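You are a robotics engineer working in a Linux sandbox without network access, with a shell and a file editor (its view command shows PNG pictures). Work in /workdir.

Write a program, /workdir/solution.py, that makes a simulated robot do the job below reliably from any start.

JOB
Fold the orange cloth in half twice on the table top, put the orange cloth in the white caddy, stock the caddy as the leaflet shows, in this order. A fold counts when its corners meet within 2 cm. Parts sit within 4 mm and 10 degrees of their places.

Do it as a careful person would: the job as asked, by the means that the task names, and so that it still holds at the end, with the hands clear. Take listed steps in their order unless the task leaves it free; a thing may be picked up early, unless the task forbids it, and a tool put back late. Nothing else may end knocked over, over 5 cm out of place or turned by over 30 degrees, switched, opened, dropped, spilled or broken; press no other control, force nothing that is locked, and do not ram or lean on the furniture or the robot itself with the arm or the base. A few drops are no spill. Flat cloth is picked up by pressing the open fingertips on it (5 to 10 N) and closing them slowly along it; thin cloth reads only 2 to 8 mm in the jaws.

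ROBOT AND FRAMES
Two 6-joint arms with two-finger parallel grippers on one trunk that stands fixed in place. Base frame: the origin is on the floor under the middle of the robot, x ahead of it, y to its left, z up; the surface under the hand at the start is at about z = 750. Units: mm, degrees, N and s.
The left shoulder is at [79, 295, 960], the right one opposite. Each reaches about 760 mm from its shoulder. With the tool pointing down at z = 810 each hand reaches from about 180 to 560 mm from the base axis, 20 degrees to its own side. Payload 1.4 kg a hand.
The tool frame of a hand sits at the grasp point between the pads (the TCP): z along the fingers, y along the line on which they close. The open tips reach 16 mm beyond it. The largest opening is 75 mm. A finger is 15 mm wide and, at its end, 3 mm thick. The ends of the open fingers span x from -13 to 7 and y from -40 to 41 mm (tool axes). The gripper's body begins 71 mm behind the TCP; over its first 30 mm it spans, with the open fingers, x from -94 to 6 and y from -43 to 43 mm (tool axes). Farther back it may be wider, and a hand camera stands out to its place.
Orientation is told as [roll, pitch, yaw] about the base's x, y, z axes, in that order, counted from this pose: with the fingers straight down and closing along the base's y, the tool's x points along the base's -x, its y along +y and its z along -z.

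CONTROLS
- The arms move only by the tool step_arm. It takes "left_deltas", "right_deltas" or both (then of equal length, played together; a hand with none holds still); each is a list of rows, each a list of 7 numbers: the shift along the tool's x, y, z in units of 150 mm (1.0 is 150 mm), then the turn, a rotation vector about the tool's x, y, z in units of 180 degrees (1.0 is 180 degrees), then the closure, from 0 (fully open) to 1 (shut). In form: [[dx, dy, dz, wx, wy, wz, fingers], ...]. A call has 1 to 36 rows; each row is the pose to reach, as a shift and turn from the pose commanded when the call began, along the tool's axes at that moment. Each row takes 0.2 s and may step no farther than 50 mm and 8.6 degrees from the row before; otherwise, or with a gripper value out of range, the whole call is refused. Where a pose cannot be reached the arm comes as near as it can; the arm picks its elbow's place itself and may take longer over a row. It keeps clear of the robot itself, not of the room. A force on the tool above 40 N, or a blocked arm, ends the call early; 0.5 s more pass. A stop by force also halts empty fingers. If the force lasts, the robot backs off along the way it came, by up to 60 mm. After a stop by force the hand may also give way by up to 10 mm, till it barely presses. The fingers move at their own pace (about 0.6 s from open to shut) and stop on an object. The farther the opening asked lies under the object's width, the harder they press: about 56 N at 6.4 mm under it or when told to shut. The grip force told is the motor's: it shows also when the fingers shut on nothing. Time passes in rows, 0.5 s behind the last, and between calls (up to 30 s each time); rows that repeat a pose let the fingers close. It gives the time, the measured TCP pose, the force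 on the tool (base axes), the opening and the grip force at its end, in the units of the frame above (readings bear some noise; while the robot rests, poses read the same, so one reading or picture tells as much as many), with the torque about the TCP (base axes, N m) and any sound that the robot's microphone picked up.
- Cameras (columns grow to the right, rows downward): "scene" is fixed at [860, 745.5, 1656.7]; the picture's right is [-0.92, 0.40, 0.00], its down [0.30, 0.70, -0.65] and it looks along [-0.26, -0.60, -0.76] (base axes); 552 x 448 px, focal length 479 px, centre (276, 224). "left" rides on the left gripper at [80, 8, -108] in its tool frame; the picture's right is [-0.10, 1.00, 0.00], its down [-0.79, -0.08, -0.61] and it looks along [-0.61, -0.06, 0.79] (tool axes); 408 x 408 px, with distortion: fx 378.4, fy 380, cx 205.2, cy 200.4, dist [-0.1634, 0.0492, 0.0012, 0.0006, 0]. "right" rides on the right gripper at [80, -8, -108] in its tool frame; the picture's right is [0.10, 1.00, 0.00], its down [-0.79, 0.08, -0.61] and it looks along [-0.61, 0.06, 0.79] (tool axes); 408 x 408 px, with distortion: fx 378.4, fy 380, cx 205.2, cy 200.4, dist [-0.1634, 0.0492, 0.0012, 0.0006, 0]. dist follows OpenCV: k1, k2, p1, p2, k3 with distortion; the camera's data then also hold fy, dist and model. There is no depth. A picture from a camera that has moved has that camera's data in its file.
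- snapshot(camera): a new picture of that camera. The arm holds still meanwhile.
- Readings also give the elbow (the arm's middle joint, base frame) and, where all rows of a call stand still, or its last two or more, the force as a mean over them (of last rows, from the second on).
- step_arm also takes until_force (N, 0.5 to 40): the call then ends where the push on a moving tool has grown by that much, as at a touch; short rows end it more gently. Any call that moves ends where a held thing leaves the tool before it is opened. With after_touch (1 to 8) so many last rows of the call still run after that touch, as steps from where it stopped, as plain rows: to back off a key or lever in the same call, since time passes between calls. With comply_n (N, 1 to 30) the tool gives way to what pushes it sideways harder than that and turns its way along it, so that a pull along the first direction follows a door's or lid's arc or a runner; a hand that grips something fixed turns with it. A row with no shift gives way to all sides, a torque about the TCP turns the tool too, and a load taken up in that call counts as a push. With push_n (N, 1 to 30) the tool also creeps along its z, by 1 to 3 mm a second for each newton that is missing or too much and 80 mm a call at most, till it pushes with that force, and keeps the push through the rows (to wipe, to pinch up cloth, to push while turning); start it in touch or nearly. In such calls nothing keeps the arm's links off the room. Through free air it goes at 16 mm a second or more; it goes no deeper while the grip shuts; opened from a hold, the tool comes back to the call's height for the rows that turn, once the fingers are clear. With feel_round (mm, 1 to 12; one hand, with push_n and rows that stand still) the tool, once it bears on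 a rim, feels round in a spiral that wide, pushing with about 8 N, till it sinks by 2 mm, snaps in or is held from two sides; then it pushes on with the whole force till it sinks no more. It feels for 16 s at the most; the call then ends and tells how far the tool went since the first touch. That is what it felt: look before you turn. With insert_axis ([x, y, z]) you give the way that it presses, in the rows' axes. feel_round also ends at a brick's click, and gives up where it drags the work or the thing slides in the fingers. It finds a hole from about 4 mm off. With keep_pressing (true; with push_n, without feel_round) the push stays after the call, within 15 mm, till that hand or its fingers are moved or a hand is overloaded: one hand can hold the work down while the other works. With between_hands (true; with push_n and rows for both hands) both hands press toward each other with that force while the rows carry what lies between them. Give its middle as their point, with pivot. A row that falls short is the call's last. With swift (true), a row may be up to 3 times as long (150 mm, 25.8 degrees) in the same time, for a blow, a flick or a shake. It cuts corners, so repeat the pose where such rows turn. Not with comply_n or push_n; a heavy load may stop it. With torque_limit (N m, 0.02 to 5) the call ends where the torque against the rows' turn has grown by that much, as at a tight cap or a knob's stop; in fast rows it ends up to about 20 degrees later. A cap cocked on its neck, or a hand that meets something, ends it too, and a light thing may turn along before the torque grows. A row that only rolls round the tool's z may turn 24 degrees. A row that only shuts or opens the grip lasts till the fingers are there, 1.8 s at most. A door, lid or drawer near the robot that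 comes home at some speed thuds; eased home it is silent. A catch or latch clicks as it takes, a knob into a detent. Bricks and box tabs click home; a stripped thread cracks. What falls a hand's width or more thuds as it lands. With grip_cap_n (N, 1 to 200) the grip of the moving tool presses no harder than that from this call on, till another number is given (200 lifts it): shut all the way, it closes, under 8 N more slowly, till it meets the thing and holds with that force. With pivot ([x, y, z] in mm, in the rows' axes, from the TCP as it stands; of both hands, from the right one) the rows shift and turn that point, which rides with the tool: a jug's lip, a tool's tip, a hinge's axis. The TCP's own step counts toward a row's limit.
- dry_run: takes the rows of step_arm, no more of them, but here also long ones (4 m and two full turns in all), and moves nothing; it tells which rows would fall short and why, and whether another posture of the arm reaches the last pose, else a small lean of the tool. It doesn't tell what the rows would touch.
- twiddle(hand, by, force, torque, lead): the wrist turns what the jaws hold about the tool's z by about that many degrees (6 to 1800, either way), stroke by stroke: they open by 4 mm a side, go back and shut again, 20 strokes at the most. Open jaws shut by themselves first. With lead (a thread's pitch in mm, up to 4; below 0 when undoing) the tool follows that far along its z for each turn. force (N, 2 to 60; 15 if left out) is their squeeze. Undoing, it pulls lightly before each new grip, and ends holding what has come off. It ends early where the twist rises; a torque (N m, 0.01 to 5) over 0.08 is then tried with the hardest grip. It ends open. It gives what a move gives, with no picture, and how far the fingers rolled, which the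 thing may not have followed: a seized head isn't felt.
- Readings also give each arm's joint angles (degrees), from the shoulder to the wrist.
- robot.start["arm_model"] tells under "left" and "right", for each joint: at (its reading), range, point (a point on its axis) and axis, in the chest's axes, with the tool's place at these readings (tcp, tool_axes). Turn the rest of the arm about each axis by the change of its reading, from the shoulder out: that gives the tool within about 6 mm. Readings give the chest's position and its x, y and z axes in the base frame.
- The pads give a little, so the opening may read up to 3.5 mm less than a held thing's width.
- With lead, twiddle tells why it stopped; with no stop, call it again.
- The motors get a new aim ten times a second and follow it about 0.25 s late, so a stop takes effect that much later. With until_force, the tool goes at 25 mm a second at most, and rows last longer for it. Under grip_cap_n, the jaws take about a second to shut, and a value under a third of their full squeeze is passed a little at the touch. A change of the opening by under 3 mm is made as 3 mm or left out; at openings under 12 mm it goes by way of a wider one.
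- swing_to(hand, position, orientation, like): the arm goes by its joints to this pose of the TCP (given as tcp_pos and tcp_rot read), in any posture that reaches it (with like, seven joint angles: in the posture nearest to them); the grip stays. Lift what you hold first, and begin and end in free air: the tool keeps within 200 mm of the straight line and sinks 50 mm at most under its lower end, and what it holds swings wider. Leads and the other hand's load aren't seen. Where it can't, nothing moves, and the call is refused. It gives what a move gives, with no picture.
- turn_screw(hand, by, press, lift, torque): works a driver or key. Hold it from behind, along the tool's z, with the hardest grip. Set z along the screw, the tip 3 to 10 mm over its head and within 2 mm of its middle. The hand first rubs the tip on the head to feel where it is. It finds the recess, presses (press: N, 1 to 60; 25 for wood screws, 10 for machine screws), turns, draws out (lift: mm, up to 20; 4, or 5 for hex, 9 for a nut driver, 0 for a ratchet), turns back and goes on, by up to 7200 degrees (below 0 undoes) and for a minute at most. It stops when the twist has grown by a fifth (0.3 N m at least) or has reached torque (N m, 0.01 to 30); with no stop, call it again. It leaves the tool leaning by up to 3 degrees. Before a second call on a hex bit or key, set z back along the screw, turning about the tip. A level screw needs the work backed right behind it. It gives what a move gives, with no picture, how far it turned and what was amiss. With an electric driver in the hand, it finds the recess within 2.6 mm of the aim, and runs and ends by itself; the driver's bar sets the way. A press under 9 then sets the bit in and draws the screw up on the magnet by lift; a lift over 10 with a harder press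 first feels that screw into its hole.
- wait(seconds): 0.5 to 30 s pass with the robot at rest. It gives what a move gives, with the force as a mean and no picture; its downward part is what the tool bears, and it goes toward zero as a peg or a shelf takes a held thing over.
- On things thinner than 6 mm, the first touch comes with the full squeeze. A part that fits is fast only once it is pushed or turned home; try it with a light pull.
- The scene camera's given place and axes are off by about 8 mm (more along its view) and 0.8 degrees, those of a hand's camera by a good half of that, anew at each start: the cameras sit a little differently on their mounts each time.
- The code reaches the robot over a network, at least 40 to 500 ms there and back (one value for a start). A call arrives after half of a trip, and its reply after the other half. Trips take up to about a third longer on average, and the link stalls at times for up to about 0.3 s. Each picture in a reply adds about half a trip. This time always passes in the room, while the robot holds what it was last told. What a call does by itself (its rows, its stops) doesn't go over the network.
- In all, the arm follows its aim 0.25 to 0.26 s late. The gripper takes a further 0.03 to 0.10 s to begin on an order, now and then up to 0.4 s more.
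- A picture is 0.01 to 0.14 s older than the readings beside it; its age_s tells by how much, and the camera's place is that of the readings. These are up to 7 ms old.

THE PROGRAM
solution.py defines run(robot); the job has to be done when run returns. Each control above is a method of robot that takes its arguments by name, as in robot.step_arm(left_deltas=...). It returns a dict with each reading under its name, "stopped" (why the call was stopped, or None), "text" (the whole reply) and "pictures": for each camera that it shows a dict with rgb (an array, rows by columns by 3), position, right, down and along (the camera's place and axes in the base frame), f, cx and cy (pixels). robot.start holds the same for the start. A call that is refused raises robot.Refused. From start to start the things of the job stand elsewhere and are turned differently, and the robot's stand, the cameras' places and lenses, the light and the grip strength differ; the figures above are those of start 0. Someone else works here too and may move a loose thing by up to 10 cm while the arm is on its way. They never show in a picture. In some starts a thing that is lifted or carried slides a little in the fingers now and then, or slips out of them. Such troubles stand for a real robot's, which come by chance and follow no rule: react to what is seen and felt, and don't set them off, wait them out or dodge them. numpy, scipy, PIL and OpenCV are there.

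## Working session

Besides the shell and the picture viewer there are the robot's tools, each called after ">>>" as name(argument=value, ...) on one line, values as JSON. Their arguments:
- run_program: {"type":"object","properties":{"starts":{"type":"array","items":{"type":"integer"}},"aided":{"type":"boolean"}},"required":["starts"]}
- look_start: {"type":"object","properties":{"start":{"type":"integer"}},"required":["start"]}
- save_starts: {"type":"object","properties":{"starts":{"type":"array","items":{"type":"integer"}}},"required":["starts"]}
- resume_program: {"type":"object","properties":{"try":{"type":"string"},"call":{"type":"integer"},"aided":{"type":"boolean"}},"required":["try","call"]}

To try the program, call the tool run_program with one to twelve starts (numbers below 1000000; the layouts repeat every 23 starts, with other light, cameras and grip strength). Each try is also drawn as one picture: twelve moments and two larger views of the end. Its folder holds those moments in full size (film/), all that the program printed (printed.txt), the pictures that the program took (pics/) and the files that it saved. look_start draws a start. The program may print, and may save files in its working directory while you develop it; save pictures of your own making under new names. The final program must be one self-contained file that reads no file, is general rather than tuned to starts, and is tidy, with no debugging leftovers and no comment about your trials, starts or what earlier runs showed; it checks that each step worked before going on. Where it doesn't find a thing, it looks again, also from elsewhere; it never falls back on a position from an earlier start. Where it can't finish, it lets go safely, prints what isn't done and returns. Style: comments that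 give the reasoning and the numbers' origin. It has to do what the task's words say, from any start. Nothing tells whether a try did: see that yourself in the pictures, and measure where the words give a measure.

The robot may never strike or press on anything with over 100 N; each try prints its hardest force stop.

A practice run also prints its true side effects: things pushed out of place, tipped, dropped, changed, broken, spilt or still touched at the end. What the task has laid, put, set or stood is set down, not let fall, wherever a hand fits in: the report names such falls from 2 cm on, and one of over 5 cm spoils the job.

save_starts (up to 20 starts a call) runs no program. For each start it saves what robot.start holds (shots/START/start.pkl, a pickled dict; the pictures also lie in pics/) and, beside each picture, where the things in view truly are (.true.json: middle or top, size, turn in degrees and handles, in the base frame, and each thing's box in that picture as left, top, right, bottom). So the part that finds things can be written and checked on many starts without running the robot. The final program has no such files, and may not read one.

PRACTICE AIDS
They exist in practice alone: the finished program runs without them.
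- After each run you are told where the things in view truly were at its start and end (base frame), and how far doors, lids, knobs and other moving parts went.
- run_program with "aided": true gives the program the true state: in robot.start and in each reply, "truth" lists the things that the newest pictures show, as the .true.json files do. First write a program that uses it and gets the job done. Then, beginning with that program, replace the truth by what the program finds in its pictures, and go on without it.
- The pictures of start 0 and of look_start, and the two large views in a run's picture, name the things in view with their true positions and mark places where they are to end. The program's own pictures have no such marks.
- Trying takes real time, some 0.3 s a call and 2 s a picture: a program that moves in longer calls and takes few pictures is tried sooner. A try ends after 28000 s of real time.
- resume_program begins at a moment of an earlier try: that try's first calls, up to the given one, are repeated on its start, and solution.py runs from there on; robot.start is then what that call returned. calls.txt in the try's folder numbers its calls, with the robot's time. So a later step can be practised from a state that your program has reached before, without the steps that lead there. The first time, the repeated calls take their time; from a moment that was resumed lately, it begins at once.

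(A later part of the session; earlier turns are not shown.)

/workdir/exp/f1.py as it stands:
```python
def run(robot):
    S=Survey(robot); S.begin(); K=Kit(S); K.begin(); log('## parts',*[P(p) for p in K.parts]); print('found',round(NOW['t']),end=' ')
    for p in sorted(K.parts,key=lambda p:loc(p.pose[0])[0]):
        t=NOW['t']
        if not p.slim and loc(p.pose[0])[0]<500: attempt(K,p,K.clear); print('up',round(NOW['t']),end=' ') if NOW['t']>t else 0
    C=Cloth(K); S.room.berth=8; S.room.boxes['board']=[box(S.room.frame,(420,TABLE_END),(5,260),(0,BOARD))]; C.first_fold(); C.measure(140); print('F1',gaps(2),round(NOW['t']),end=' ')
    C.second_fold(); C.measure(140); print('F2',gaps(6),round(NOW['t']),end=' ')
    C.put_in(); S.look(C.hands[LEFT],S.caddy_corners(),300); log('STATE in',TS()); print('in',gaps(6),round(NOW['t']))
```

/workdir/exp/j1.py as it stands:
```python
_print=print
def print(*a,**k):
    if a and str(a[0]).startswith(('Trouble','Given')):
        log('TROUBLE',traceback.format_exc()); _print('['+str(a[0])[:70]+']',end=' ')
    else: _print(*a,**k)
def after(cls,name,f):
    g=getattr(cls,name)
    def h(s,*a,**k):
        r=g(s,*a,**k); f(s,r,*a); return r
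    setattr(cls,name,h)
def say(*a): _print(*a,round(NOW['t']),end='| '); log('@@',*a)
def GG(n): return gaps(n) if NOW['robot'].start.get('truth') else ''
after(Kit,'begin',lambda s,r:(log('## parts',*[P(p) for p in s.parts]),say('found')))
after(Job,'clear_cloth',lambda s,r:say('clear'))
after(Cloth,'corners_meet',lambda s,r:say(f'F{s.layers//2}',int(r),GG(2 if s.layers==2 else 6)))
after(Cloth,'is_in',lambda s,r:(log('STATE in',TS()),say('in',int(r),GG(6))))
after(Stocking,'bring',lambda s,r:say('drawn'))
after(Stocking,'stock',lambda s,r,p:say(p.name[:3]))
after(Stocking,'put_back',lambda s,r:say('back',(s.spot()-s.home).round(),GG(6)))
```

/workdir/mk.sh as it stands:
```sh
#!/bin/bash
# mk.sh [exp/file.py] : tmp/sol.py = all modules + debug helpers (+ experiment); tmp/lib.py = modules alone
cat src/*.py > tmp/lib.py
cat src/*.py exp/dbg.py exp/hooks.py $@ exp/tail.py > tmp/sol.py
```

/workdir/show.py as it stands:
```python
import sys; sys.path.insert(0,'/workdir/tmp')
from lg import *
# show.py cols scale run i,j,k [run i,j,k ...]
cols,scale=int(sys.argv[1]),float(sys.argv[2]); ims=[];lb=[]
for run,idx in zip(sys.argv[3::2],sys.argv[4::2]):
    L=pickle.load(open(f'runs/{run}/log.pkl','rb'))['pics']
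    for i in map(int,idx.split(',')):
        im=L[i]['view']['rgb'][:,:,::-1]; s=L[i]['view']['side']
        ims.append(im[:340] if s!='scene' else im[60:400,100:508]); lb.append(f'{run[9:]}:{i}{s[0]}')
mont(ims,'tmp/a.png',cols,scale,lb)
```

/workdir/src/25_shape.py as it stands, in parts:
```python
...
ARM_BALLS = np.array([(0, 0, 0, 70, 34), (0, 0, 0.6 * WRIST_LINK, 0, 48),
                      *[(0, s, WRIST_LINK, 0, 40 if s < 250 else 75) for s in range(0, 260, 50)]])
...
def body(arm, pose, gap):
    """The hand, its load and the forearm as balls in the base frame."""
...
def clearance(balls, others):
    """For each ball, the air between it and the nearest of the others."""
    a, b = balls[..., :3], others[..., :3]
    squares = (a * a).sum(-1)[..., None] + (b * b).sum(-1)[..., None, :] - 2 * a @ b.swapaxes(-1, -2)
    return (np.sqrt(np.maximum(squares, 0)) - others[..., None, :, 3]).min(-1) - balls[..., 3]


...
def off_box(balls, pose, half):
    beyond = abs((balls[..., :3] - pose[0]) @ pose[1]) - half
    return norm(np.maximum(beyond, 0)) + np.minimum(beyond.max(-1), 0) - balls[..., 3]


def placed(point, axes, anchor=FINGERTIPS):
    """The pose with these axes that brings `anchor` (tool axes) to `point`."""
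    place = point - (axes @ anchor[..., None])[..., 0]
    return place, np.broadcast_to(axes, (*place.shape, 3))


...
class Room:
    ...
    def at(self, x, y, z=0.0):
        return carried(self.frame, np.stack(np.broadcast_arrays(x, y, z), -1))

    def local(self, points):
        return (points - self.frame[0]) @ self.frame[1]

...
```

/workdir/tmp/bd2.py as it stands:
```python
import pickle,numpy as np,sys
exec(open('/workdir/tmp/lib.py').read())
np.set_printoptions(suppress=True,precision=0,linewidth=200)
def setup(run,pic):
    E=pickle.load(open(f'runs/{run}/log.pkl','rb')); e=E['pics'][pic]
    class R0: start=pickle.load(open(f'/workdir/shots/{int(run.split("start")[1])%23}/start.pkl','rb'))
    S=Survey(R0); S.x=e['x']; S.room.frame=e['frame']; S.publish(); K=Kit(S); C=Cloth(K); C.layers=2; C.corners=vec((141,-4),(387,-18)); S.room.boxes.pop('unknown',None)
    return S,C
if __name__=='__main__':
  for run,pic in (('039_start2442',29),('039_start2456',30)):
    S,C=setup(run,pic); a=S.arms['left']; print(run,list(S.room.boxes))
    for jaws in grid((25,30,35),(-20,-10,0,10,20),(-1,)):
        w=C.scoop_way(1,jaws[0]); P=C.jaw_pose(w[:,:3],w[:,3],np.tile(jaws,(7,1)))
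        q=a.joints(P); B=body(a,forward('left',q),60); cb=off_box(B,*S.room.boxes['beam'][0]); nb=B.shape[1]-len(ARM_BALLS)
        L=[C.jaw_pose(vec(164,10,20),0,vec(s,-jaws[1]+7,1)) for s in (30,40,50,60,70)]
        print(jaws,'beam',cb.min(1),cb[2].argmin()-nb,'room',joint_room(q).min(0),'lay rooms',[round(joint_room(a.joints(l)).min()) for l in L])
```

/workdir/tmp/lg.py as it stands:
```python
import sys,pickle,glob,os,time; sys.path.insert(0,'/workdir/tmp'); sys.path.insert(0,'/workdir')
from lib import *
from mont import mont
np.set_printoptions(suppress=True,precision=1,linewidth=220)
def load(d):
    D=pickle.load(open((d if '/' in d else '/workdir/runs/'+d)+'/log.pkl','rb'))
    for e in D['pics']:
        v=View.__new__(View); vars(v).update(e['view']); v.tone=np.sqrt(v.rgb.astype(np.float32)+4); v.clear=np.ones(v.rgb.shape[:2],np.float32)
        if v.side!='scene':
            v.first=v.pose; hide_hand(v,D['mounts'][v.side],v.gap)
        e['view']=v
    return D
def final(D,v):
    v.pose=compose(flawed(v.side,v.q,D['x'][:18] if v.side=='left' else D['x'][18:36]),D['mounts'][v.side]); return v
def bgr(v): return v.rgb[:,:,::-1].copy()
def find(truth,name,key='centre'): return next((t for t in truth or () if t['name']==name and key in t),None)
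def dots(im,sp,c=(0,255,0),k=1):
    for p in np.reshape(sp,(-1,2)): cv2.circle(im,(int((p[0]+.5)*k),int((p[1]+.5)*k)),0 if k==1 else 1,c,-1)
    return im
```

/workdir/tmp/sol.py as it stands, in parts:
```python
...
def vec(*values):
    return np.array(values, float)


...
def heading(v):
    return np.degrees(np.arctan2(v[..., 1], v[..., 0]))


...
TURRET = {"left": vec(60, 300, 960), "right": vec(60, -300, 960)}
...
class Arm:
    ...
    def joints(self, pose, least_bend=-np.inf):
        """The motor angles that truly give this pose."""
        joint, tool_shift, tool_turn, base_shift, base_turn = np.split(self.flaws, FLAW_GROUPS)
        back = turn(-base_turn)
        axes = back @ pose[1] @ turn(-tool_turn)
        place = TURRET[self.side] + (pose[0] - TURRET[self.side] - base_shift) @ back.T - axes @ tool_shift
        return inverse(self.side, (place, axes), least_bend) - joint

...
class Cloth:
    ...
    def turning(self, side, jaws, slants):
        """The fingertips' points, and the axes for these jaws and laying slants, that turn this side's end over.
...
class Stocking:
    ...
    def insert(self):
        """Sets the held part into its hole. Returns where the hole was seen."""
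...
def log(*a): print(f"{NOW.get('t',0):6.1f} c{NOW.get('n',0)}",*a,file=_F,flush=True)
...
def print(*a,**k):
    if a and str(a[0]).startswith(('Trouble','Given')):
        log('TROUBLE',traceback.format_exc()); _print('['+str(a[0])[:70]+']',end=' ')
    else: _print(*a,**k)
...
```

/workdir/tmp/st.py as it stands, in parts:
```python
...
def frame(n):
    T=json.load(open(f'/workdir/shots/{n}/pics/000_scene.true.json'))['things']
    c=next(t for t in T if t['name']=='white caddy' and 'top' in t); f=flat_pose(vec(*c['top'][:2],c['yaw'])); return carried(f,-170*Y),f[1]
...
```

```bash
cd /workdir && sed -n '/STATE scooped 34/,/STATE free 37/p' runs/039_start2451/log.txt | cut -c1-220; cat > tmp/bd4.py <<'EOF'
import sys; sys.path.insert(0,'/workdir/tmp')
from bd2 import *
S,C=setup('039_start2451',31); R=S.room; print(R.frame[0],heading(R.frame[1][:,0]),[R.local(t) for t in TURRET.values()])
for side,jaws,sl in ((1,vec(30,-40,-1),50),(-1,vec(30,40,1),30)):
  a=S.arms['left']; over,axes=C.turning(side,jaws,np.array(float(sl))); P=placed(R.at(*over.T),axes); B=body(a,P,8); nb=B.shape[1]-len(ARM_BALLS)
  for n,bs in R.boxes.items():
    c=np.min([off_box(B,*b) for b in bs],0); print(n,c.min(1),c.argmin(1)-nb)
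  c=clearance(B,R.things['turrets']); print('turrets',c.min(1),c.argmin(1)-nb); print(a.joints(P))
EOF
python tmp/bd4.py
```

```text
 215.2 c105 STATE scooped 34 T 140,-12,10 378,-13,22 376,-11,20 135,3,3
 215.2 c105   contrive {'l': (([339.,  -0.,  66.]), ([6., 0., 1.]), 0.0)}
 215.2 c105   contrive {'l': (([306.,   6.,  87.]), ([13.,  2.,  3.]), 0.0)}
 215.2 c105   contrive {'l': (([268.,  17.,  99.]), ([3., 9., 2.]), 0.0)}
 215.2 c105   contrive {'l': (([229.,  29.,  99.]), ([-13.,   5.,  -0.]), 0.0)}
 215.2 c105   contrive {'l': (([196.,  40.,  88.]), ([-5.,  0., -1.]), 0.0)}
 223.3 c106   go l 36 [195.5  36.1  83.7] e [-3.5  0.7 -4.3] [ 1.4  0.9 -0.3] F [-1.1 -2.3  0.4] gap 4.3  
 227.8 c107   go l 19 [170.   45.   59.8] e [-0.4  1.  -2.1] [ 1.1 -1.  -0.8] F [-1.3 -1.4  0.5] gap 4.3  
 227.8 c108 PIC 35 left g
 227.8 c108 see_edge False 0.00s
 227.8 c108 ## rim_below 473 T 136,-10,10 147,41,75 146,43,70 133,6,3 0.0s
 227.8 c108 corner (-1,) [141.4 -10. ]
 227.8 c108 ## seek {-1: array([141.4, -10. ])} 0.0s
 227.8 c108   contrive {'l': (([168.,   5.,  20.]), ([-9., -1.,  2.]), 0.0)}
 231.3 c109   go l 13 [169.9   3.6  21.7] e [-1.3 -2.1  1.6] [-1.2  1.5  0.5] F [0.2 0.2 0.7] gap 4.3  
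 231.3 c109   contrive {'l': (([168.,   5.,  20.]), ([-9., -1.,  2.]), 0.0)}
 232.3 c110   go l 2 [169.9   3.4  20.7] e [-1.4 -2.1  0.6] [-0.9  1.1  0.3] F [-0.1 -1.   1.8] gap 4.3  
 232.3 c111 PIC 36 left let_go
 232.3 c111 STATE laid [(([169.9,   3.4,  20.7]), ([ 24.3, -16.9]), ([60. , 43.9,  1. ]))] 36 T 136,-13,11 146,-4,35 145,0,32 132,1,3
 235.9 c112   go l 13 [169.5 -36.2  90.8] e [-0.7 -0.3 -2.4] [ 0.3 -0.1 -0.4] F [ 0.4  0.3 -1.6] gap 52.4  
 235.9 c113 PIC 37 left let_go
 235.9 c113 STATE free 37 T 132,-12,8 147,-40,15 147,-11,18 129,3,3
[300. 611. 750.] -90.07425154982214 [array([ 312., -239.,  210.]), array([ 912., -239.,  210.])]
beam [ 22.   8.  -5. -12.  -6.  13.] [-1 -1 -1 -1 -1 -1]
table [33. 61. 83. 96. 95. 83.] [-58 -56 -56 -57 -57 -57]
caddy [238. 219. 192. 159. 125.  90.] [-57 -57 -57 -57 -59 -59]
turrets [45. 25. 20. 39. 56. 80.] [-1 -1  1 -1 -1 -1]
[[-44.  16. 149.   9.  51.  29.]
 [-30. -12. 164.  -1.  64.  31.]
 [ -4. -31. 168.   0.  88.  31.]
 [ 24. -25. 164.  -0. 115.  27.]
 [ 41.  -8. 153.   2. 131.  18.]
 [ 49.  11. 138.  11. 139.   8.]]
beam [ 23.   1. -12. -13.   4.  35.] [-1 -1 -1 -1 -1 -1]
table [33. 61. 83. 96. 95. 84.] [-59 -57 -57 -57 -56 -56]
caddy [ 68.  96. 127. 160. 191. 217.] [-54 -59 -59 -57 -57 -57]
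turrets [91. 49. 28. 25. 33. 53.] [-1 -1 -1 -1 -1 -1]
[[ 55.  29. 125.  29. 131.  -6.]
 [ 51.   7. 145.  10. 128.  -1.]
 [ 39. -14. 159.  -1. 121.   7.]
 [ 18. -29. 166.  -3. 103.  15.]
 [ -8. -27. 165.  -3.  80.  24.]
 [-27.  -9. 157.  -0.  62.  31.]]
```

```bash
cd /workdir && echo 'Job.stock=lambda s:None' > exp/nostock.py && ./mk.sh exp/j1.py exp/nostock.py && cp tmp/sol.py solution.py && python -c "print([2461+k for k in (0,4,7,11,13,18,20,21)])"
```

```text
[2461, 2465, 2468, 2472, 2474, 2479, 2481, 2482]
```

>>> run_program(starts=[2461,2465,2468,2472,2474,2479,2481,2482], aided=true)

```text
start 2461: the program ran to its end; ended at 303 s after 134 calls; force stops 0; side effects: none; picture: runs/041_start2461/film.png
truly, at the start (base frame, mm): orange cloth middle [488.0, 83.0, 754.0], its own corners [[494.0, 257.0, 754.0], [314.0, 86.0, 753.0], [494.0, -81.0, 753.0], [648.0, 69.0, 753.0]], 97% lying open; white caddy top [723.0, 281.0, 754.0], turned -135.0 degrees; sealed blue spray middle [315.0, 48.0, 814.0], turned -55.0 degrees; small refill bottle middle [352.0, -32.0, 800.0], turned -54.0 degrees; small water bottle middle [290.0, -35.0, 800.0], turned -44.0 degrees; orange funnel middle [390.0, -92.0, 787.0], turned -54.0 degrees; neck brush middle [336.0, -130.0, 812.0], turned -54.0 degrees; kit board middle [329.0, -55.0, 769.0], turned -144.0 degrees; wiping cloth middle [429.0, -272.0, 760.0], its own corners [[439.0, -219.0, 753.0], [548.0, -249.0, 753.0], [480.0, -316.0, 760.0], [297.0, -264.0, 767.0]], 65% lying open; sponge middle [580.0, -99.0, 766.0]; label middle [635.0, -263.0, 751.0], turned -45.0 degrees; small funnel middle [665.0, -7.0, 784.0], turned -45.0 degrees; label middle [659.0, -239.0, 751.0], turned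 -45.0 degrees; bottle carton lid middle [569.0, -457.0, 878.0], turned to -0.0 degrees (shut 0.0, open 150.0); label backing card middle [665.0, -269.0, 750.0], turned -45.0 degrees; black spray button middle [740.0, -101.0, 863.0], slid to -0.0 (shut 0.0, open 6.0)
truly, at the end (base frame, mm): orange cloth middle [740.0, 270.0, 773.0], its own corners [[756.0, 337.0, 766.0], [755.0, 348.0, 769.0], [766.0, 345.0, 774.0], [763.0, 333.0, 761.0]], 25% lying open; white caddy top [723.0, 281.0, 754.0], turned -135.0 degrees; sealed blue spray middle [268.0, -209.0, 808.0], turned -55.0 degrees; small refill bottle middle [352.0, -32.0, 800.0], turned -54.0 degrees; small water bottle middle [290.0, -35.0, 800.0], turned -44.0 degrees; orange funnel middle [390.0, -92.0, 787.0], turned -54.0 degrees; neck brush middle [336.0, -130.0, 812.0], turned -54.0 degrees; bottle carton lid middle [569.0, -457.0, 878.0], turned to -0.0 degrees (shut 0.0, open 150.0); wiping cloth middle [429.0, -272.0, 760.0], its own corners [[439.0, -219.0, 753.0], [548.0, -249.0, 753.0], [480.0, -316.0, 760.0], [297.0, -264.0, 767.0]], 65% lying open; bottle carton middle [576.0, -449.0, 814.0], turned -45.0 degrees
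truly, parts that move: bottle carton lid turns from 0 (shut) to 150 (open) degrees: -0 at the start, -0 to -0 on the way, -0 at the end; black spray button slides from 0 (shut) to 6 (open) mm: -0 at the start, -0 to -0 on the way, -0 at the end; white spray button slides from 0 (shut) to 6 (open) mm: -0 at the start, -0 to -0 on the way, -0 at the end
found 47| clear 75| s 2.3 3.2 F1 1 [7, 4] 182| s 4.6 F2 1 [5, 14, 5, 7, 12, 8] 262| s 9.6 in 1 [8, 11, 11, 12, 13, 17] 300| Not done: spray in its hole, refill bottle in its hole, water bottle in its hole, funnel in its hole, brush in its hole

start 2465: the program ran to its end; ended at 307 s after 147 calls; force stops 0; side effects: none; picture: runs/041_start2465/film.png
truly, at the start (base frame, mm): orange cloth middle [479.0, -25.0, 754.0], its own corners [[483.0, 149.0, 754.0], [305.0, -25.0, 753.0], [487.0, -190.0, 753.0], [639.0, -36.0, 753.0]], 97% lying open; white caddy top [688.0, 175.0, 754.0], turned -135.0 degrees; sealed blue spray middle [271.0, -231.0, 814.0], turned -171.0 degrees; small refill bottle middle [380.0, -70.0, 771.0], turned 67.0 degrees; small water bottle middle [293.0, -160.0, 800.0], turned -35.0 degrees; orange funnel middle [374.0, -209.0, 787.0], turned -44.0 degrees; neck brush middle [328.0, -256.0, 812.0], turned -44.0 degrees; kit board middle [308.0, -184.0, 769.0], turned -134.0 degrees; wiping cloth middle [394.0, -378.0, 760.0], its own corners [[404.0, -325.0, 753.0], [512.0, -354.0, 753.0], [445.0, -422.0, 760.0], [262.0, -370.0, 767.0]], 65% lying open; sponge middle [545.0, -205.0, 766.0]; small funnel middle [629.0, -113.0, 784.0], turned -45.0 degrees; black spray button middle [705.0, -207.0, 863.0], slid to -0.0 (shut 0.0, open 6.0); label middle [599.0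, -369.0, 751.0], turned -45.0 degrees; sprayer middle [705.0, -207.0, 806.0], turned -5.0 degrees; label middle [623.0, -344.0, 751.0], turned -45.0 degrees
truly, at the end (base frame, mm): orange cloth middle [696.0, 169.0, 773.0], its own corners [[716.0, 239.0, 771.0], [716.0, 244.0, 779.0], [723.0, 236.0, 788.0], [720.0, 236.0, 767.0]], 25% lying open; white caddy top [688.0, 175.0, 754.0], turned -135.0 degrees; sealed blue spray middle [271.0, -231.0, 814.0], turned -171.0 degrees; small refill bottle middle [247.0, -157.0, 800.0], turned -82.0 degrees; small water bottle middle [293.0, -160.0, 800.0], turned -35.0 degrees; orange funnel middle [374.0, -209.0, 787.0], turned -44.0 degrees; neck brush middle [328.0, -256.0, 812.0], turned -44.0 degrees; wiping cloth middle [394.0, -378.0, 760.0], its own corners [[404.0, -325.0, 753.0], [512.0, -354.0, 753.0], [445.0, -422.0, 760.0], [262.0, -370.0, 767.0]], 65% lying open; bottle carton lid middle [533.0, -563.0, 878.0], turned to -0.0 degrees (shut 0.0, open 150.0); kit board middle [308.0, -184.0, 769.0], turned -134.0 degrees; bottle carton middle [541.0, -555.0, 814.0], turned -45.0 degrees
truly, parts that move: black spray button slides from 0 (shut) to 6 (open) mm: -0 at the start, -0 to -0 on the way, -0 at the end; bottle carton lid turns from 0 (shut) to 150 (open) degrees: -0 at the start, -0 to -0 on the way, -0 at the end; white spray button slides from 0 (shut) to 6 (open) mm: -0 at the start, -0 to -0 on the way, -0 at the end
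found 48| clear 74| s 2.5 3.2 F1 1 [4, 9] 203| s 4.7 F2 1 [4, 13, 2, 18, 14, 6] 266| s 9.0 in 1 [5, 11, 5, 3, 8, 9] 304| Not done: spray in its hole, refill bottle in its hole, water bottle in its hole, funnel in its hole, brush in its hole

start 2468: the program ran to its end; ended at 291 s after 116 calls; force stops 0; side effects: none; picture: runs/041_start2468/film.png
truly, at the start (base frame, mm): orange cloth middle [549.0, 127.0, 754.0], its own corners [[557.0, 301.0, 754.0], [375.0, 132.0, 753.0], [553.0, -37.0, 753.0], [708.0, 112.0, 753.0]], 98% lying open; table top top [920.0, 72.0, 750.0], turned -45.0 degrees; white caddy top [759.0, 316.0, 754.0], turned -135.0 degrees; sealed blue spray middle [251.0, -78.0, 766.0], turned 121.0 degrees; small refill bottle middle [365.0, -24.0, 800.0], turned 66.0 degrees; small water bottle middle [318.0, 21.0, 800.0], turned 43.0 degrees; orange funnel middle [461.0, -35.0, 787.0], turned 46.0 degrees; neck brush middle [389.0, -107.0, 812.0], turned -59.0 degrees; kit board middle [388.0, -32.0, 769.0], turned -149.0 degrees; bottle carton lid middle [604.0, -421.0, 878.0], turned to -0.0 degrees (shut 0.0, open 150.0); wiping cloth middle [465.0, -237.0, 760.0], its own corners [[475.0, -183.0, 753.0], [583.0, -213.0, 753.0], [516.0, -281.0, 760.0], [332.0, -229.0, 767.0]], 65% lying open; bottle carton middle [612.0, -413.0, 814.0], turned -45.0 degrees
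truly, at the end (base frame, mm): orange cloth middle [761.0, 304.0, 772.0], its own corners [[771.0, 384.0, 761.0], [769.0, 383.0, 769.0], [766.0, 376.0, 777.0], [781.0, 375.0, 757.0]], 24% lying open; table top top [920.0, 72.0, 750.0], turned -45.0 degrees; white caddy top [759.0, 316.0, 754.0], turned -135.0 degrees; sealed blue spray middle [251.0, -78.0, 766.0], turned 121.0 degrees; small refill bottle middle [365.0, -24.0, 800.0], turned 66.0 degrees; small water bottle middle [318.0, 21.0, 800.0], turned 43.0 degrees; orange funnel middle [461.0, -35.0, 787.0], turned 46.0 degrees; neck brush middle [389.0, -107.0, 812.0], turned -59.0 degrees; bottle carton lid middle [604.0, -421.0, 878.0], turned to -0.0 degrees (shut 0.0, open 150.0); wiping cloth middle [465.0, -237.0, 760.0], its own corners [[475.0, -183.0, 753.0], [583.0, -213.0, 753.0], [516.0, -281.0, 760.0], [332.0, -229.0, 767.0]], 65% lying open; bottle carton middle [612.0, -413.0, 814.0], turned -45.0 degrees
truly, parts that move: bottle carton lid turns from 0 (shut) to 150 (open) degrees: -0 at the start, -0 to -0 on the way, -0 at the end; black spray button slides from 0 (shut) to 6 (open) mm: -0 at the start, -0 to -0 on the way, -0 at the end; white spray button slides from 0 (shut) to 6 (open) mm: -0 at the start, -0 to -0 on the way, -0 at the end
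found 56| clear 56| s 2.1 2.3 F1 1 [4, 6] 161| s 4.7 F2 1 [3, 11, 3, 12, 13, 5] 246| s 8.3 in 1 [13, 8, 2, 15, 9, 14] 287| Not done: spray in its hole, refill bottle in its hole, water bottle in its hole, funnel in its hole, brush in its hole

start 2472: the program ran to its end; ended at 269 s after 132 calls; force stops 0; side effects: none; picture: runs/041_start2472/film.png
truly, at the start (base frame, mm): orange cloth middle [515.0, 10.0, 754.0], its own corners [[518.0, 184.0, 754.0], [340.0, 11.0, 753.0], [523.0, -154.0, 753.0], [674.0, -1.0, 753.0]], 97% lying open; white caddy top [723.0, 210.0, 754.0], turned -135.0 degrees; sealed blue spray middle [201.0, -201.0, 765.0], turned -36.0 degrees; small refill bottle middle [344.0, -116.0, 800.0], turned -44.0 degrees; small water bottle middle [272.0, -90.0, 800.0], turned -44.0 degrees; orange funnel middle [334.0, -37.0, 781.0], turned -57.0 degrees; neck brush middle [345.0, -215.0, 812.0], turned -44.0 degrees; kit board middle [325.0, -143.0, 769.0], turned -134.0 degrees; wiping cloth middle [429.0, -343.0, 760.0], its own corners [[440.0, -290.0, 753.0], [548.0, -319.0, 753.0], [481.0, -387.0, 760.0], [297.0, -335.0, 767.0]], 65% lying open; sponge middle [580.0, -169.0, 766.0]; small funnel middle [665.0, -78.0, 784.0], turned -45.0 degrees
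truly, at the end (base frame, mm): orange cloth middle [728.0, 208.0, 772.0], its own corners [[747.0, 282.0, 773.0], [760.0, 280.0, 781.0], [753.0, 275.0, 788.0], [751.0, 280.0, 762.0]], 26% lying open; white caddy top [723.0, 210.0, 754.0], turned -135.0 degrees; sealed blue spray middle [201.0, -201.0, 765.0], turned -36.0 degrees; small refill bottle middle [344.0, -116.0, 800.0], turned -44.0 degrees; small water bottle middle [272.0, -90.0, 800.0], turned -44.0 degrees; orange funnel middle [334.0, -37.0, 781.0], turned -57.0 degrees; neck brush middle [345.0, -215.0, 812.0], turned -44.0 degrees; wiping cloth middle [429.0, -343.0, 760.0], its own corners [[440.0, -290.0, 753.0], [548.0, -319.0, 753.0], [481.0, -387.0, 760.0], [297.0, -335.0, 767.0]], 65% lying open; bottle carton lid middle [569.0, -527.0, 878.0], turned to -0.0 degrees (shut 0.0, open 150.0); bottle carton middle [576.0, -519.0, 814.0], turned -45.0 degrees; kit board middle [325.0, -143.0, 769.0], turned -134.0 degrees
truly, parts that move: bottle carton lid turns from 0 (shut) to 150 (open) degrees: -0 at the start, -0 to -0 on the way, -0 at the end; black spray button slides from 0 (shut) to 6 (open) mm: -0 at the start, -0 to -0 on the way, -0 at the end; white spray button slides from 0 (shut) to 6 (open) mm: -0 at the start, -0 to -0 on the way, -0 at the end
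found 43| clear 43| s 2.2 2.6 F1 1 [6, 10] 139| s 4.5 F2 1 [5, 8, 4, 10, 11, 6] 213| s 8.6 in 1 [4, 9, 13, 5, 9, 9] 265| Not done: spray in its hole, refill bottle in its hole, water bottle in its hole, funnel in its hole, brush in its hole

start 2474: the program ran to its end; ended at 368 s after 156 calls; force stops 0; side effects: none; picture: runs/041_start2474/film.png
truly, at the start (base frame, mm): orange cloth middle [431.0, 324.0, 754.0], its own corners [[313.0, 452.0, 754.0], [304.0, 204.0, 753.0], [550.0, 210.0, 753.0], [554.0, 426.0, 753.0]], 97% lying open; white caddy top [463.0, 610.0, 754.0], turned -90.0 degrees; sealed blue spray middle [443.0, 43.0, 814.0], turned -4.0 degrees; small refill bottle middle [372.0, 26.0, 800.0], turned 86.0 degrees; small water bottle middle [452.0, 207.0, 771.0], turned 172.0 degrees; orange funnel middle [518.0, 102.0, 787.0], turned -4.0 degrees; neck brush middle [512.0, 36.0, 812.0], turned -4.0 degrees; white caddy middle [491.0, 610.0, 768.0], turned -90.0 degrees; small funnel middle [625.0, 365.0, 784.0], turned 0.0 degrees; sponge middle [630.0, 240.0, 766.0]
truly, at the end (base frame, mm): orange cloth middle [474.0, 620.0, 771.0], its own corners [[427.0, 678.0, 759.0], [416.0, 673.0, 759.0], [417.0, 663.0, 767.0], [436.0, 680.0, 757.0]], 24% lying open; white caddy top [463.0, 610.0, 754.0], turned -90.0 degrees; sealed blue spray middle [443.0, 43.0, 814.0], turned -4.0 degrees; small refill bottle middle [372.0, 26.0, 800.0], turned 86.0 degrees; small water bottle middle [395.0, 109.0, 800.0], turned 63.0 degrees; orange funnel middle [518.0, 102.0, 787.0], turned -4.0 degrees; neck brush middle [512.0, 36.0, 812.0], turned -4.0 degrees; white caddy middle [491.0, 610.0, 768.0], turned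 -90.0 degrees
truly, parts that move: black spray button slides from 0 (shut) to 6 (open) mm: -0 at the start, -0 to -0 on the way, -0 at the end
found 56| clear 87| s 2.4 3.1 F1 1 [9, 8] 225| s 4.4 F2 1 [7, 13, 11, 10, 4, 17] 308| s 8.8 in 1 [9, 10, 12, 25, 18, 21] 366| Not done: spray in its hole, refill bottle in its hole, water bottle in its hole, funnel in its hole, brush in its hole

start 2479: the program ran to its end; ended at 287 s after 131 calls; force stops 0; side effects: none; picture: runs/041_start2479/film.png
truly, at the start (base frame, mm): orange cloth middle [474.0, 5.0, 754.0], its own corners [[467.0, 179.0, 754.0], [300.0, -5.0, 753.0], [492.0, -158.0, 753.0], [634.0, 4.0, 753.0]], 98% lying open; table top top [850.0, -70.0, 750.0], turned -45.0 degrees; white caddy top [688.0, 175.0, 754.0], turned -135.0 degrees; sealed blue spray middle [272.0, -198.0, 814.0], turned -25.0 degrees; small refill bottle middle [282.0, -72.0, 800.0], turned 171.0 degrees; small water bottle middle [244.0, -124.0, 800.0], turned 50.0 degrees; orange funnel middle [424.0, -204.0, 781.0], turned -110.0 degrees; neck brush middle [291.0, -240.0, 812.0], turned -53.0 degrees; kit board middle [283.0, -166.0, 769.0], turned -143.0 degrees; wiping cloth middle [394.0, -378.0, 760.0], its own corners [[404.0, -325.0, 753.0], [512.0, -355.0, 753.0], [445.0, -422.0, 760.0], [262.0, -370.0, 767.0]], 65% lying open; sponge middle [544.0, -205.0, 766.0]; label middle [599.0, -369.0, 751.0], turned -45.0 degrees; small funnel middle [629.0, -113.0, 784.0], turned -45.0 degrees; label middle [623.0, -345.0, 751.0], turned -45.0 degrees; dust cap middle [705.0, -207.0, 862.0], turned -5.0 degrees; black spray button middle [705.0, -207.0, 863.0], slid to -0.0 (shut 0.0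, open 6.0)
truly, at the end (base frame, mm): orange cloth middle [702.0, 175.0, 771.0], its own corners [[708.0, 247.0, 762.0], [707.0, 252.0, 766.0], [725.0, 249.0, 768.0], [702.0, 249.0, 757.0]], 25% lying open; white caddy top [688.0, 175.0, 754.0], turned -135.0 degrees; sealed blue spray middle [272.0, -198.0, 814.0], turned -25.0 degrees; small refill bottle middle [245.0, -326.0, 794.0], turned -142.0 degrees; small water bottle middle [244.0, -124.0, 800.0], turned 50.0 degrees; orange funnel middle [424.0, -204.0, 781.0], turned -110.0 degrees; neck brush middle [291.0, -240.0, 812.0], turned -53.0 degrees; wiping cloth middle [394.0, -378.0, 760.0], its own corners [[404.0, -325.0, 753.0], [512.0, -355.0, 753.0], [445.0, -422.0, 760.0], [262.0, -370.0, 767.0]], 65% lying open; bottle carton lid middle [533.0, -563.0, 878.0], turned to -0.0 degrees (shut 0.0, open 150.0); kit board middle [283.0, -166.0, 769.0], turned -143.0 degrees; bottle carton middle [541.0, -555.0, 814.0], turned -45.0 degrees
truly, parts that move: black spray button slides from 0 (shut) to 6 (open) mm: -0 at the start, -0 to -0 on the way, -0 at the end; bottle carton lid turns from 0 (shut) to 150 (open) degrees: -0 at the start, -0 to -0 on the way, -0 at the end; white spray button slides from 0 (shut) to 6 (open) mm: -0 at the start, -0 to -0 on the way, -0 at the end
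found 45| clear 72| s 2.7 3.0 F1 1 [1, 6] 168| s 4.6 F2 1 [2, 15, 6, 14, 11, 6] 246| s 9.5 in 1 [6, 18, 5, 23, 17, 6] 283| Not done: spray in its hole, refill bottle in its hole, water bottle in its hole, funnel in its hole, brush in its hole

start 2481: the program ran to its end; ended at 365 s after 145 calls; force stops 0; side effects: none; picture: runs/041_start2481/film.png
truly, at the start (base frame, mm): orange cloth middle [432.0, 321.0, 754.0], its own corners [[313.0, 448.0, 754.0], [306.0, 200.0, 753.0], [552.0, 209.0, 753.0], [554.0, 424.0, 753.0]], 98% lying open; white caddy top [463.0, 610.0, 754.0], turned -90.0 degrees; sealed blue spray middle [426.0, 20.0, 814.0], turned -103.0 degrees; small refill bottle middle [407.0, 204.0, 771.0], turned -168.0 degrees; small water bottle middle [345.0, 113.0, 800.0], turned 118.0 degrees; orange funnel middle [495.0, 113.0, 787.0], turned 9.0 degrees; neck brush middle [505.0, 48.0, 812.0], turned 9.0 degrees; kit board middle [435.0, 75.0, 769.0], turned -81.0 degrees; small funnel middle [625.0, 365.0, 784.0], turned 0.0 degrees; sponge middle [630.0, 240.0, 766.0]; white caddy middle [491.0, 610.0, 768.0], turned -90.0 degrees
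truly, at the end (base frame, mm): orange cloth middle [477.0, 614.0, 772.0], its own corners [[435.0, 675.0, 761.0], [422.0, 674.0, 761.0], [432.0, 672.0, 772.0], [442.0, 674.0, 757.0]], 25% lying open; white caddy top [463.0, 610.0, 754.0], turned -90.0 degrees; sealed blue spray middle [426.0, 20.0, 814.0], turned -103.0 degrees; small refill bottle middle [416.0, 89.0, 800.0], turned 36.0 degrees; small water bottle middle [348.0, 107.0, 800.0], turned 115.0 degrees; orange funnel middle [495.0, 113.0, 787.0], turned 9.0 degrees; neck brush middle [505.0, 48.0, 812.0], turned 9.0 degrees; white caddy middle [491.0, 610.0, 768.0], turned -90.0 degrees
truly, parts that move: black spray button slides from 0 (shut) to 6 (open) mm: -0 at the start, -0 to -0 on the way, -0 at the end
found 63| clear 101| s 2.5 3.4 F1 1 [5, 0] 212| s 4.4 F2 1 [2, 23, 13, 10, 9, 13] 296| s 8.4 in 1 [7, 10, 13, 10, 4, 20] 361| Not done: spray in its hole, refill bottle in its hole, water bottle in its hole, funnel in its hole, brush in its hole

start 2482: the program ran to its end; ended at 277 s after 129 calls; force stops 0; side effects: none; picture: runs/041_start2482/film.png
truly, at the start (base frame, mm): orange cloth middle [438.0, 331.0, 754.0], its own corners [[331.0, 468.0, 754.0], [302.0, 222.0, 753.0], [547.0, 208.0, 753.0], [569.0, 423.0, 753.0]], 98% lying open; table top top [750.0, 552.0, 750.0], turned 0.0 degrees; sealed blue spray middle [409.0, 36.0, 814.0], turned -172.0 degrees; small refill bottle middle [349.0, -34.0, 768.0], turned -6.0 degrees; small water bottle middle [334.0, 119.0, 800.0], turned 136.0 degrees; orange funnel middle [409.0, 130.0, 787.0], turned -18.0 degrees; neck brush middle [480.0, 51.0, 812.0], turned -1.0 degrees; kit board middle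 [415.0, 90.0, 769.0], turned -91.0 degrees; small funnel middle [625.0, 365.0, 784.0], turned 0.0 degrees; sponge middle [630.0, 240.0, 766.0]
truly, at the end (base frame, mm): orange cloth middle [470.0, 613.0, 772.0], its own corners [[431.0, 676.0, 760.0], [428.0, 681.0, 764.0], [429.0, 669.0, 773.0], [440.0, 681.0, 757.0]], 24% lying open; table top top [750.0, 552.0, 750.0], turned 0.0 degrees; white caddy top [463.0, 610.0, 754.0], turned -90.0 degrees; sealed blue spray middle [409.0, 36.0, 814.0], turned -172.0 degrees; orange funnel middle [409.0, 130.0, 787.0], turned -18.0 degrees; neck brush middle [480.0, 51.0, 812.0], turned -1.0 degrees; white caddy middle [491.0, 610.0, 768.0], turned -90.0 degrees
truly, parts that move: black spray button slides from 0 (shut) to 6 (open) mm: -0 at the start, -0 to -0 on the way, -0 at the end; white spray button slides from 0 (shut) to 6 (open) mm: -0 at the start, -0 to -0 on the way, -0 at the end
found 50| clear 74| s 2.8 3.5 F1 1 [10, 7] 170| s 4.2 F2 1 [8, 16, 8, 8, 11, 8] 242| s 8.4 in 1 [10, 12, 6, 16, 7, 12] 275| Not done: spray in its hole, refill bottle in its hole, water bottle in its hole, funnel in its hole, brush in its hole
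```

```bash
cd /workdir; python tmp/f1.py 041; cat > tmp/f3.py <<'EOF'
# corner offsets by stage; mirrored so that the open side is left. Layers from the bottom: 0 lying bottom, 1 lying top, 2 turned inner, 3 turned outer
import sys,re,glob,numpy as np
np.set_printoptions(suppress=True,linewidth=220,precision=0)
def T(l): return np.array([[float(x) for x in c.split(',')] for c in l.split(' T ')[-1].split()[:4]])
A=[]
for d in sorted(sum([glob.glob(f'/workdir/runs/{r}_start*') for r in sys.argv[1:]],[])):
    L=[l.replace('array','') for l in open(d+'/log.txt')]
    fr=[i for i,l in enumerate(L) if 'STATE free' in l]; la=[i for i,l in enumerate(L) if 'STATE laid' in l]
    if len(fr)!=3: continue
    sc=[max(i for i in range(a) if 'STATE scooped' in L[i]) for a in la]
    me=[max(i for i in range(a) if '## measure' in L[i]) for a in sc]
    pt=[l for l in L[:sc[1]] if '## plan_turn' in l][-1].split('plan_turn')[1].split('  ')[0]
    side=int(pt.split()[2]); o=[3,0,1,2] if side==1 else [2,1,0,3]
    def rel(i): C=T(L[i])[o,:2]*(side,1); return C-C[0]
    a=rel(me[1]); b=rel(la[1]); c=rel(fr[1]); m=rel(me[2]); e=rel(la[2]); f=rel(fr[2])
    lj=re.findall(r'\[([^\[\]]*)\]',L[la[1]])[2]; pj=re.findall(r'\[([^\[\]]*)\]',L[la[2]])
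    print(d[-4:],side,'pre',a[1],a[2]-a[3],'laid',b[1:].ravel(),'free',c[1:].ravel(),'brought',m[1:].ravel(),'in',f[1:].ravel(),lj.replace(' ',''),pj[2].replace(' ',''))
    A.append(np.r_[a[1],a[2]-a[3],b[1:].ravel(),c[1:].ravel(),m[1:].ravel(),f[1:].ravel()])
A=np.array(A)
for n,f in (('mean',A.mean(0)),('std',A.std(0))): print(n,'pre',f[:2],f[2:4],'laid',f[4:10],'free',f[10:16],'brought',f[16:22],'in',f[22:])
EOF
python tmp/f3.py 041
```

```text
041_start2461 looks 1 lying [12. 16.] tip-lying [73. 66.] z [73. 77.] lay tip-lying [11. 18.] bottom moved [  5. -11.] free dy [-3.  0.] dx [6. 4.] ['40,0,1/2.3', '30,-30,1/3.2']
041_start2465 looks 1 lying [28.  2.] tip-lying [63. 86.] z [74. 74.] lay tip-lying [24. 21.] bottom moved [-2. -6.] free dy [3. 9.] dx [2. 0.] ['45,10,1/2.5', '25,-10,1/3.2']
041_start2468 looks 1 lying [23.  0.] tip-lying [60. 84.] z [68. 73.] lay tip-lying [ 9. 17.] bottom moved [  7. -10.] free dy [-3.  6.] dx [2. 3.] ['40,-10,1/2.1', '40,-40,1/2.3']
041_start2472 looks 1 lying [12. 17.] tip-lying [78. 74.] z [75. 74.] lay tip-lying [17. 25.] bottom moved [ 3. -6.] free dy [ 0. 10.] dx [6. 1.] ['40,0,1/2.2', '35,-30,1/2.6']
041_start2474 looks 1 lying [ 5. 29.] tip-lying [82. 61.] z [74. 72.] lay tip-lying [26. 21.] bottom moved [2. 0.] free dy [-2.  3.] dx [9. 7.] ['40,0,1/2.4', '30,-40,1/3.1']
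041_start2479 looks 1 lying [25.  0.] tip-lying [69. 86.] z [75. 73.] lay tip-lying [24. 19.] bottom moved [3. 0.] free dy [0. 6.] dx [-1.  0.] ['45,10,1/2.7', '25,-10,1/3.0']
041_start2481 looks 1 lying [14. 28.] tip-lying [73. 59.] z [73. 72.] lay tip-lying [19. 18.] bottom moved [ 1. -1.] free dy [1. 0.] dx [5. 0.] ['35,0,1/2.5', '25,-40,1/3.4']
041_start2482 looks 1 lying [11. 37.] tip-lying [77. 50.] z [72. 74.] lay tip-lying [17. 19.] bottom moved [ 5. -6.] free dy [-4.  4.] dx [9. 6.] ['35,0,1/2.8', '25,-40,1/3.5']
[-0.09  0.04  0.26 -2.76] 1.467217203831964 2.23606797749979
[-0.   -0.38  1.48  3.27] 1.452435577826412 3.491060010942235
2461 1 pre [ 6. -4.] [ 4. -2.] laid [ 3. -2.  3. -2. -1.  9.] free [ 3. -3.  0. -8. -5.  5.] brought [ 3. -3.  0. -8. -5.  5.] in [  2.  -8.  -5. -17. -11.  -7.] 69.2,17.7,1. 47.6,-19.7,1.
2465 1 pre [2. 4.] [1. 8.] laid [ 1.  3.  4.  5. -2. 15.] free [ 0.  4. -1.  6. -4. 18.] brought [ 0.  4. -1.  6. -4. 18.] in [ 1. -4. -3. -8. -2.  3.] 68.9,28.9,1. 47.3,-9.6,1.
2468 1 pre [ 4. -1.] [4. 6.] laid [ 3. -2.  6.  4.  3. 13.] free [ 3. -1.  5.  1.  3. 12.] brought [ 3. -1.  5.  1.  3. 12.] in [  0. -14.   3. -14.  10. -11.] 69.3,17.3,1. 47.4,-29.7,1.
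2472 1 pre [ 6. -2.] [ 3. 10.] laid [ 6.  0. 10.  6.  6. 11.] free [ 5. -3.  6.  1.  5.  9.] brought [ 5. -1.  0.  4.  5. 11.] in [ 1. -4. -7.  7.  2.  5.] 59.2,17.4,1. 47.4,-20.5,1.
2474 1 pre [ 8. -5.] [8. 2.] laid [ 6. -3.  9. -2. 10.  9.] free [  6.  -4.   8. -15.  10.  -2.] brought [  5.  -4.   8. -15.  12.  -4.] in [  2.  -9.   7. -20.  17. -19.] 47.6,41.,1.1 45.7,10.3,1.
2479 1 pre [-1.  1.] [-1.  5.] laid [-2.  0.  1. -3. -7.  9.] free [ -2.   1.  -2.  -5. -12.   7.] brought [ -2.   1.  -2.  -5. -12.   7.] in [ -3.   5.  -6.   1. -16.  16.] 69.3,27.5,1. 47.7,-10.,1.
2481 1 pre [5. 0.] [ 0. -1.] laid [ 2.  1.  8. 10.  6. 21.] free [  2.   1.   4. -12.  -1.  10.] brought [  1.   1.   4. -11.   0.   9.] in [ -1.  -7.   0. -20.   2. -10.] 24.4,43.1,0.9 45.8,0.2,1.
2482 1 pre [ 9. -5.] [6. 5.] laid [ 7. -4.  6.  9.  7. 17.] free [ 7. -4.  0. -8.  4.  7.] brought [ 7. -4.  0. -8.  4.  7.] in [  5.  -9.   0. -12.  12. -11.] 25.6,42.3,0.9 46.6,0.2,1.
mean pre [ 5. -2.] [3. 4.] laid [ 3. -1.  6.  3.  3. 13.] free [ 3. -1.  2. -5.  0.  8.] brought [ 3. -1.  2. -4.  0.  8.] in [  1.  -6.  -1. -10.   2.  -4.]
std pre [3. 3.] [3. 4.] laid [3. 2. 3. 5. 5. 4.] free [3. 3. 3. 7. 6. 5.] brought [3. 3. 3. 7. 7. 6.] in [ 2.  5.  4.  9. 11. 11.]
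```

```bash
cd /workdir && cat >> tmp/f3.py <<'EOF'
print('put-in: brought, scooped, laid, free; y offsets then x offsets')
for d in sorted(sum([glob.glob(f'/workdir/runs/{r}_start*') for r in sys.argv[1:]],[])):
    L=[l.replace('array','') for l in open(d+'/log.txt')]
    fr=[i for i,l in enumerate(L) if 'STATE free' in l]; la=[i for i,l in enumerate(L) if 'STATE laid' in l]
    if len(fr)!=3: continue
    sc=[max(i for i in range(a) if 'STATE scooped' in L[i]) for a in la]
    me=[max(i for i in range(a) if '## measure' in L[i]) for a in sc]
    side=int([l for l in L[:sc[1]] if '## plan_turn' in l][-1].split('plan_turn')[1].split()[2]); o=[3,0,1,2] if side==1 else [2,1,0,3]
    def rel(i): C=T(L[i])[o,:2]*(side,1); return C[1:]-C[0]
    st=[me[2],sc[2],la[2],fr[2]]
    tip=np.array(re.findall(r'\[([^\[\]]*)\]',L[la[2]])[0].split(','),float)
    print(d[-4:],'y',*[rel(i)[:,1] for i in st],'x',*[rel(i)[:,0] for i in st],'bottom corner',T(L[sc[2]])[o[0]],'laid-tip',T(L[la[2]])[o[0]]-tip,'free-tip',T(L[fr[2]])[o[0]]-tip)
EOF
python tmp/f3.py 041 | tail -9; python show.py 4 1 041_start2474 $(grep "STATE scooped\|STATE laid\|STATE free" runs/041_start2474/log.txt | tail -3 | sed 's/ T .*//' | awk '{print $NF}' | paste -sd,),$(grep "PIC" runs/041_start2474/log.txt | tail -1 | awk '{print $4}')
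```

```text
put-in: brought, scooped, laid, free; y offsets then x offsets
2461 y [-3. -8.  5.] [ 1. -6.  6.] [ -3. -10.   1.] [ -8. -17.  -7.] x [ 3.  0. -5.] [ 3. -4. -9.] [ 2. -5. -9.] [  2.  -5. -11.] bottom corner [136.  -6.   8.] laid-tip [-43.  -4.  -8.] free-tip [-46.   1. -17.]
2465 y [ 4.  6. 18.] [ 2.  2. 12.] [ 0. -1. 12.] [-4. -8.  3.] x [ 0. -1. -4.] [-2. -5. -7.] [ 0. -5. -7.] [ 1. -3. -2.] bottom corner [139. -12.   4.] laid-tip [-42.  -9. -11.] free-tip [-49. -11.  -9.]
2468 y [-1.  1. 12.] [ 3.  7. 13.] [-8. -6. -3.] [-14. -14. -11.] x [3. 5. 3.] [0. 3. 6.] [0. 5. 8.] [ 0.  3. 10.] bottom corner [139. -20.   9.] laid-tip [-64.  -7.  -1.] free-tip [-64. -14. -16.]
2472 y [-1.  4. 11.] [-1.  6.  9.] [-1.  4.  9.] [-4.  7.  5.] x [5. 0. 5.] [ 3. -3.  3.] [ 4. -1.  3.] [ 1. -7.  2.] bottom corner [136. -11.  11.] laid-tip [-39. -13.  -2.] free-tip [-43. -19. -16.]
2474 y [ -4. -15.  -4.] [ 3. -6.  0.] [ -1. -11.  -6.] [ -9. -20. -19.] x [ 5.  8. 12.] [-1.  1.  5.] [1. 3. 7.] [ 2.  7. 17.] bottom corner [152. -16.  12.] laid-tip [-48. -14.  -4.] free-tip [-55. -10. -18.]
2479 y [ 1. -5.  7.] [ 1. -5.  4.] [ 3. -2.  9.] [ 5.  1. 16.] x [ -2.  -2. -12.] [ -1.  -3. -13.] [ -2.  -4. -13.] [ -3.  -6. -16.] bottom corner [147. -14.  14.] laid-tip [-40. -20.   3.] free-tip [-36. -32. -22.]
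2481 y [  1. -11.   9.] [ 2. -7.  6.] [ -2. -12.   0.] [ -7. -20. -10.] x [1. 4. 0.] [-1.  0. -2.] [-2. -1. -3.] [-1.  0.  2.] bottom corner [148. -13.   8.] laid-tip [-42.  -8.  -7.] free-tip [-47.  -3. -14.]
2482 y [-4. -8.  7.] [ 0. -5.  3.] [-2. -7.  1.] [ -9. -12. -11.] x [7. 0. 4.] [ 3. -3.  3.] [ 4. -3.  4.] [ 5.  0. 12.] bottom corner [142.  -9.  15.] laid-tip [-39. -12.   1.] free-tip [-53.  -7. -17.]
```

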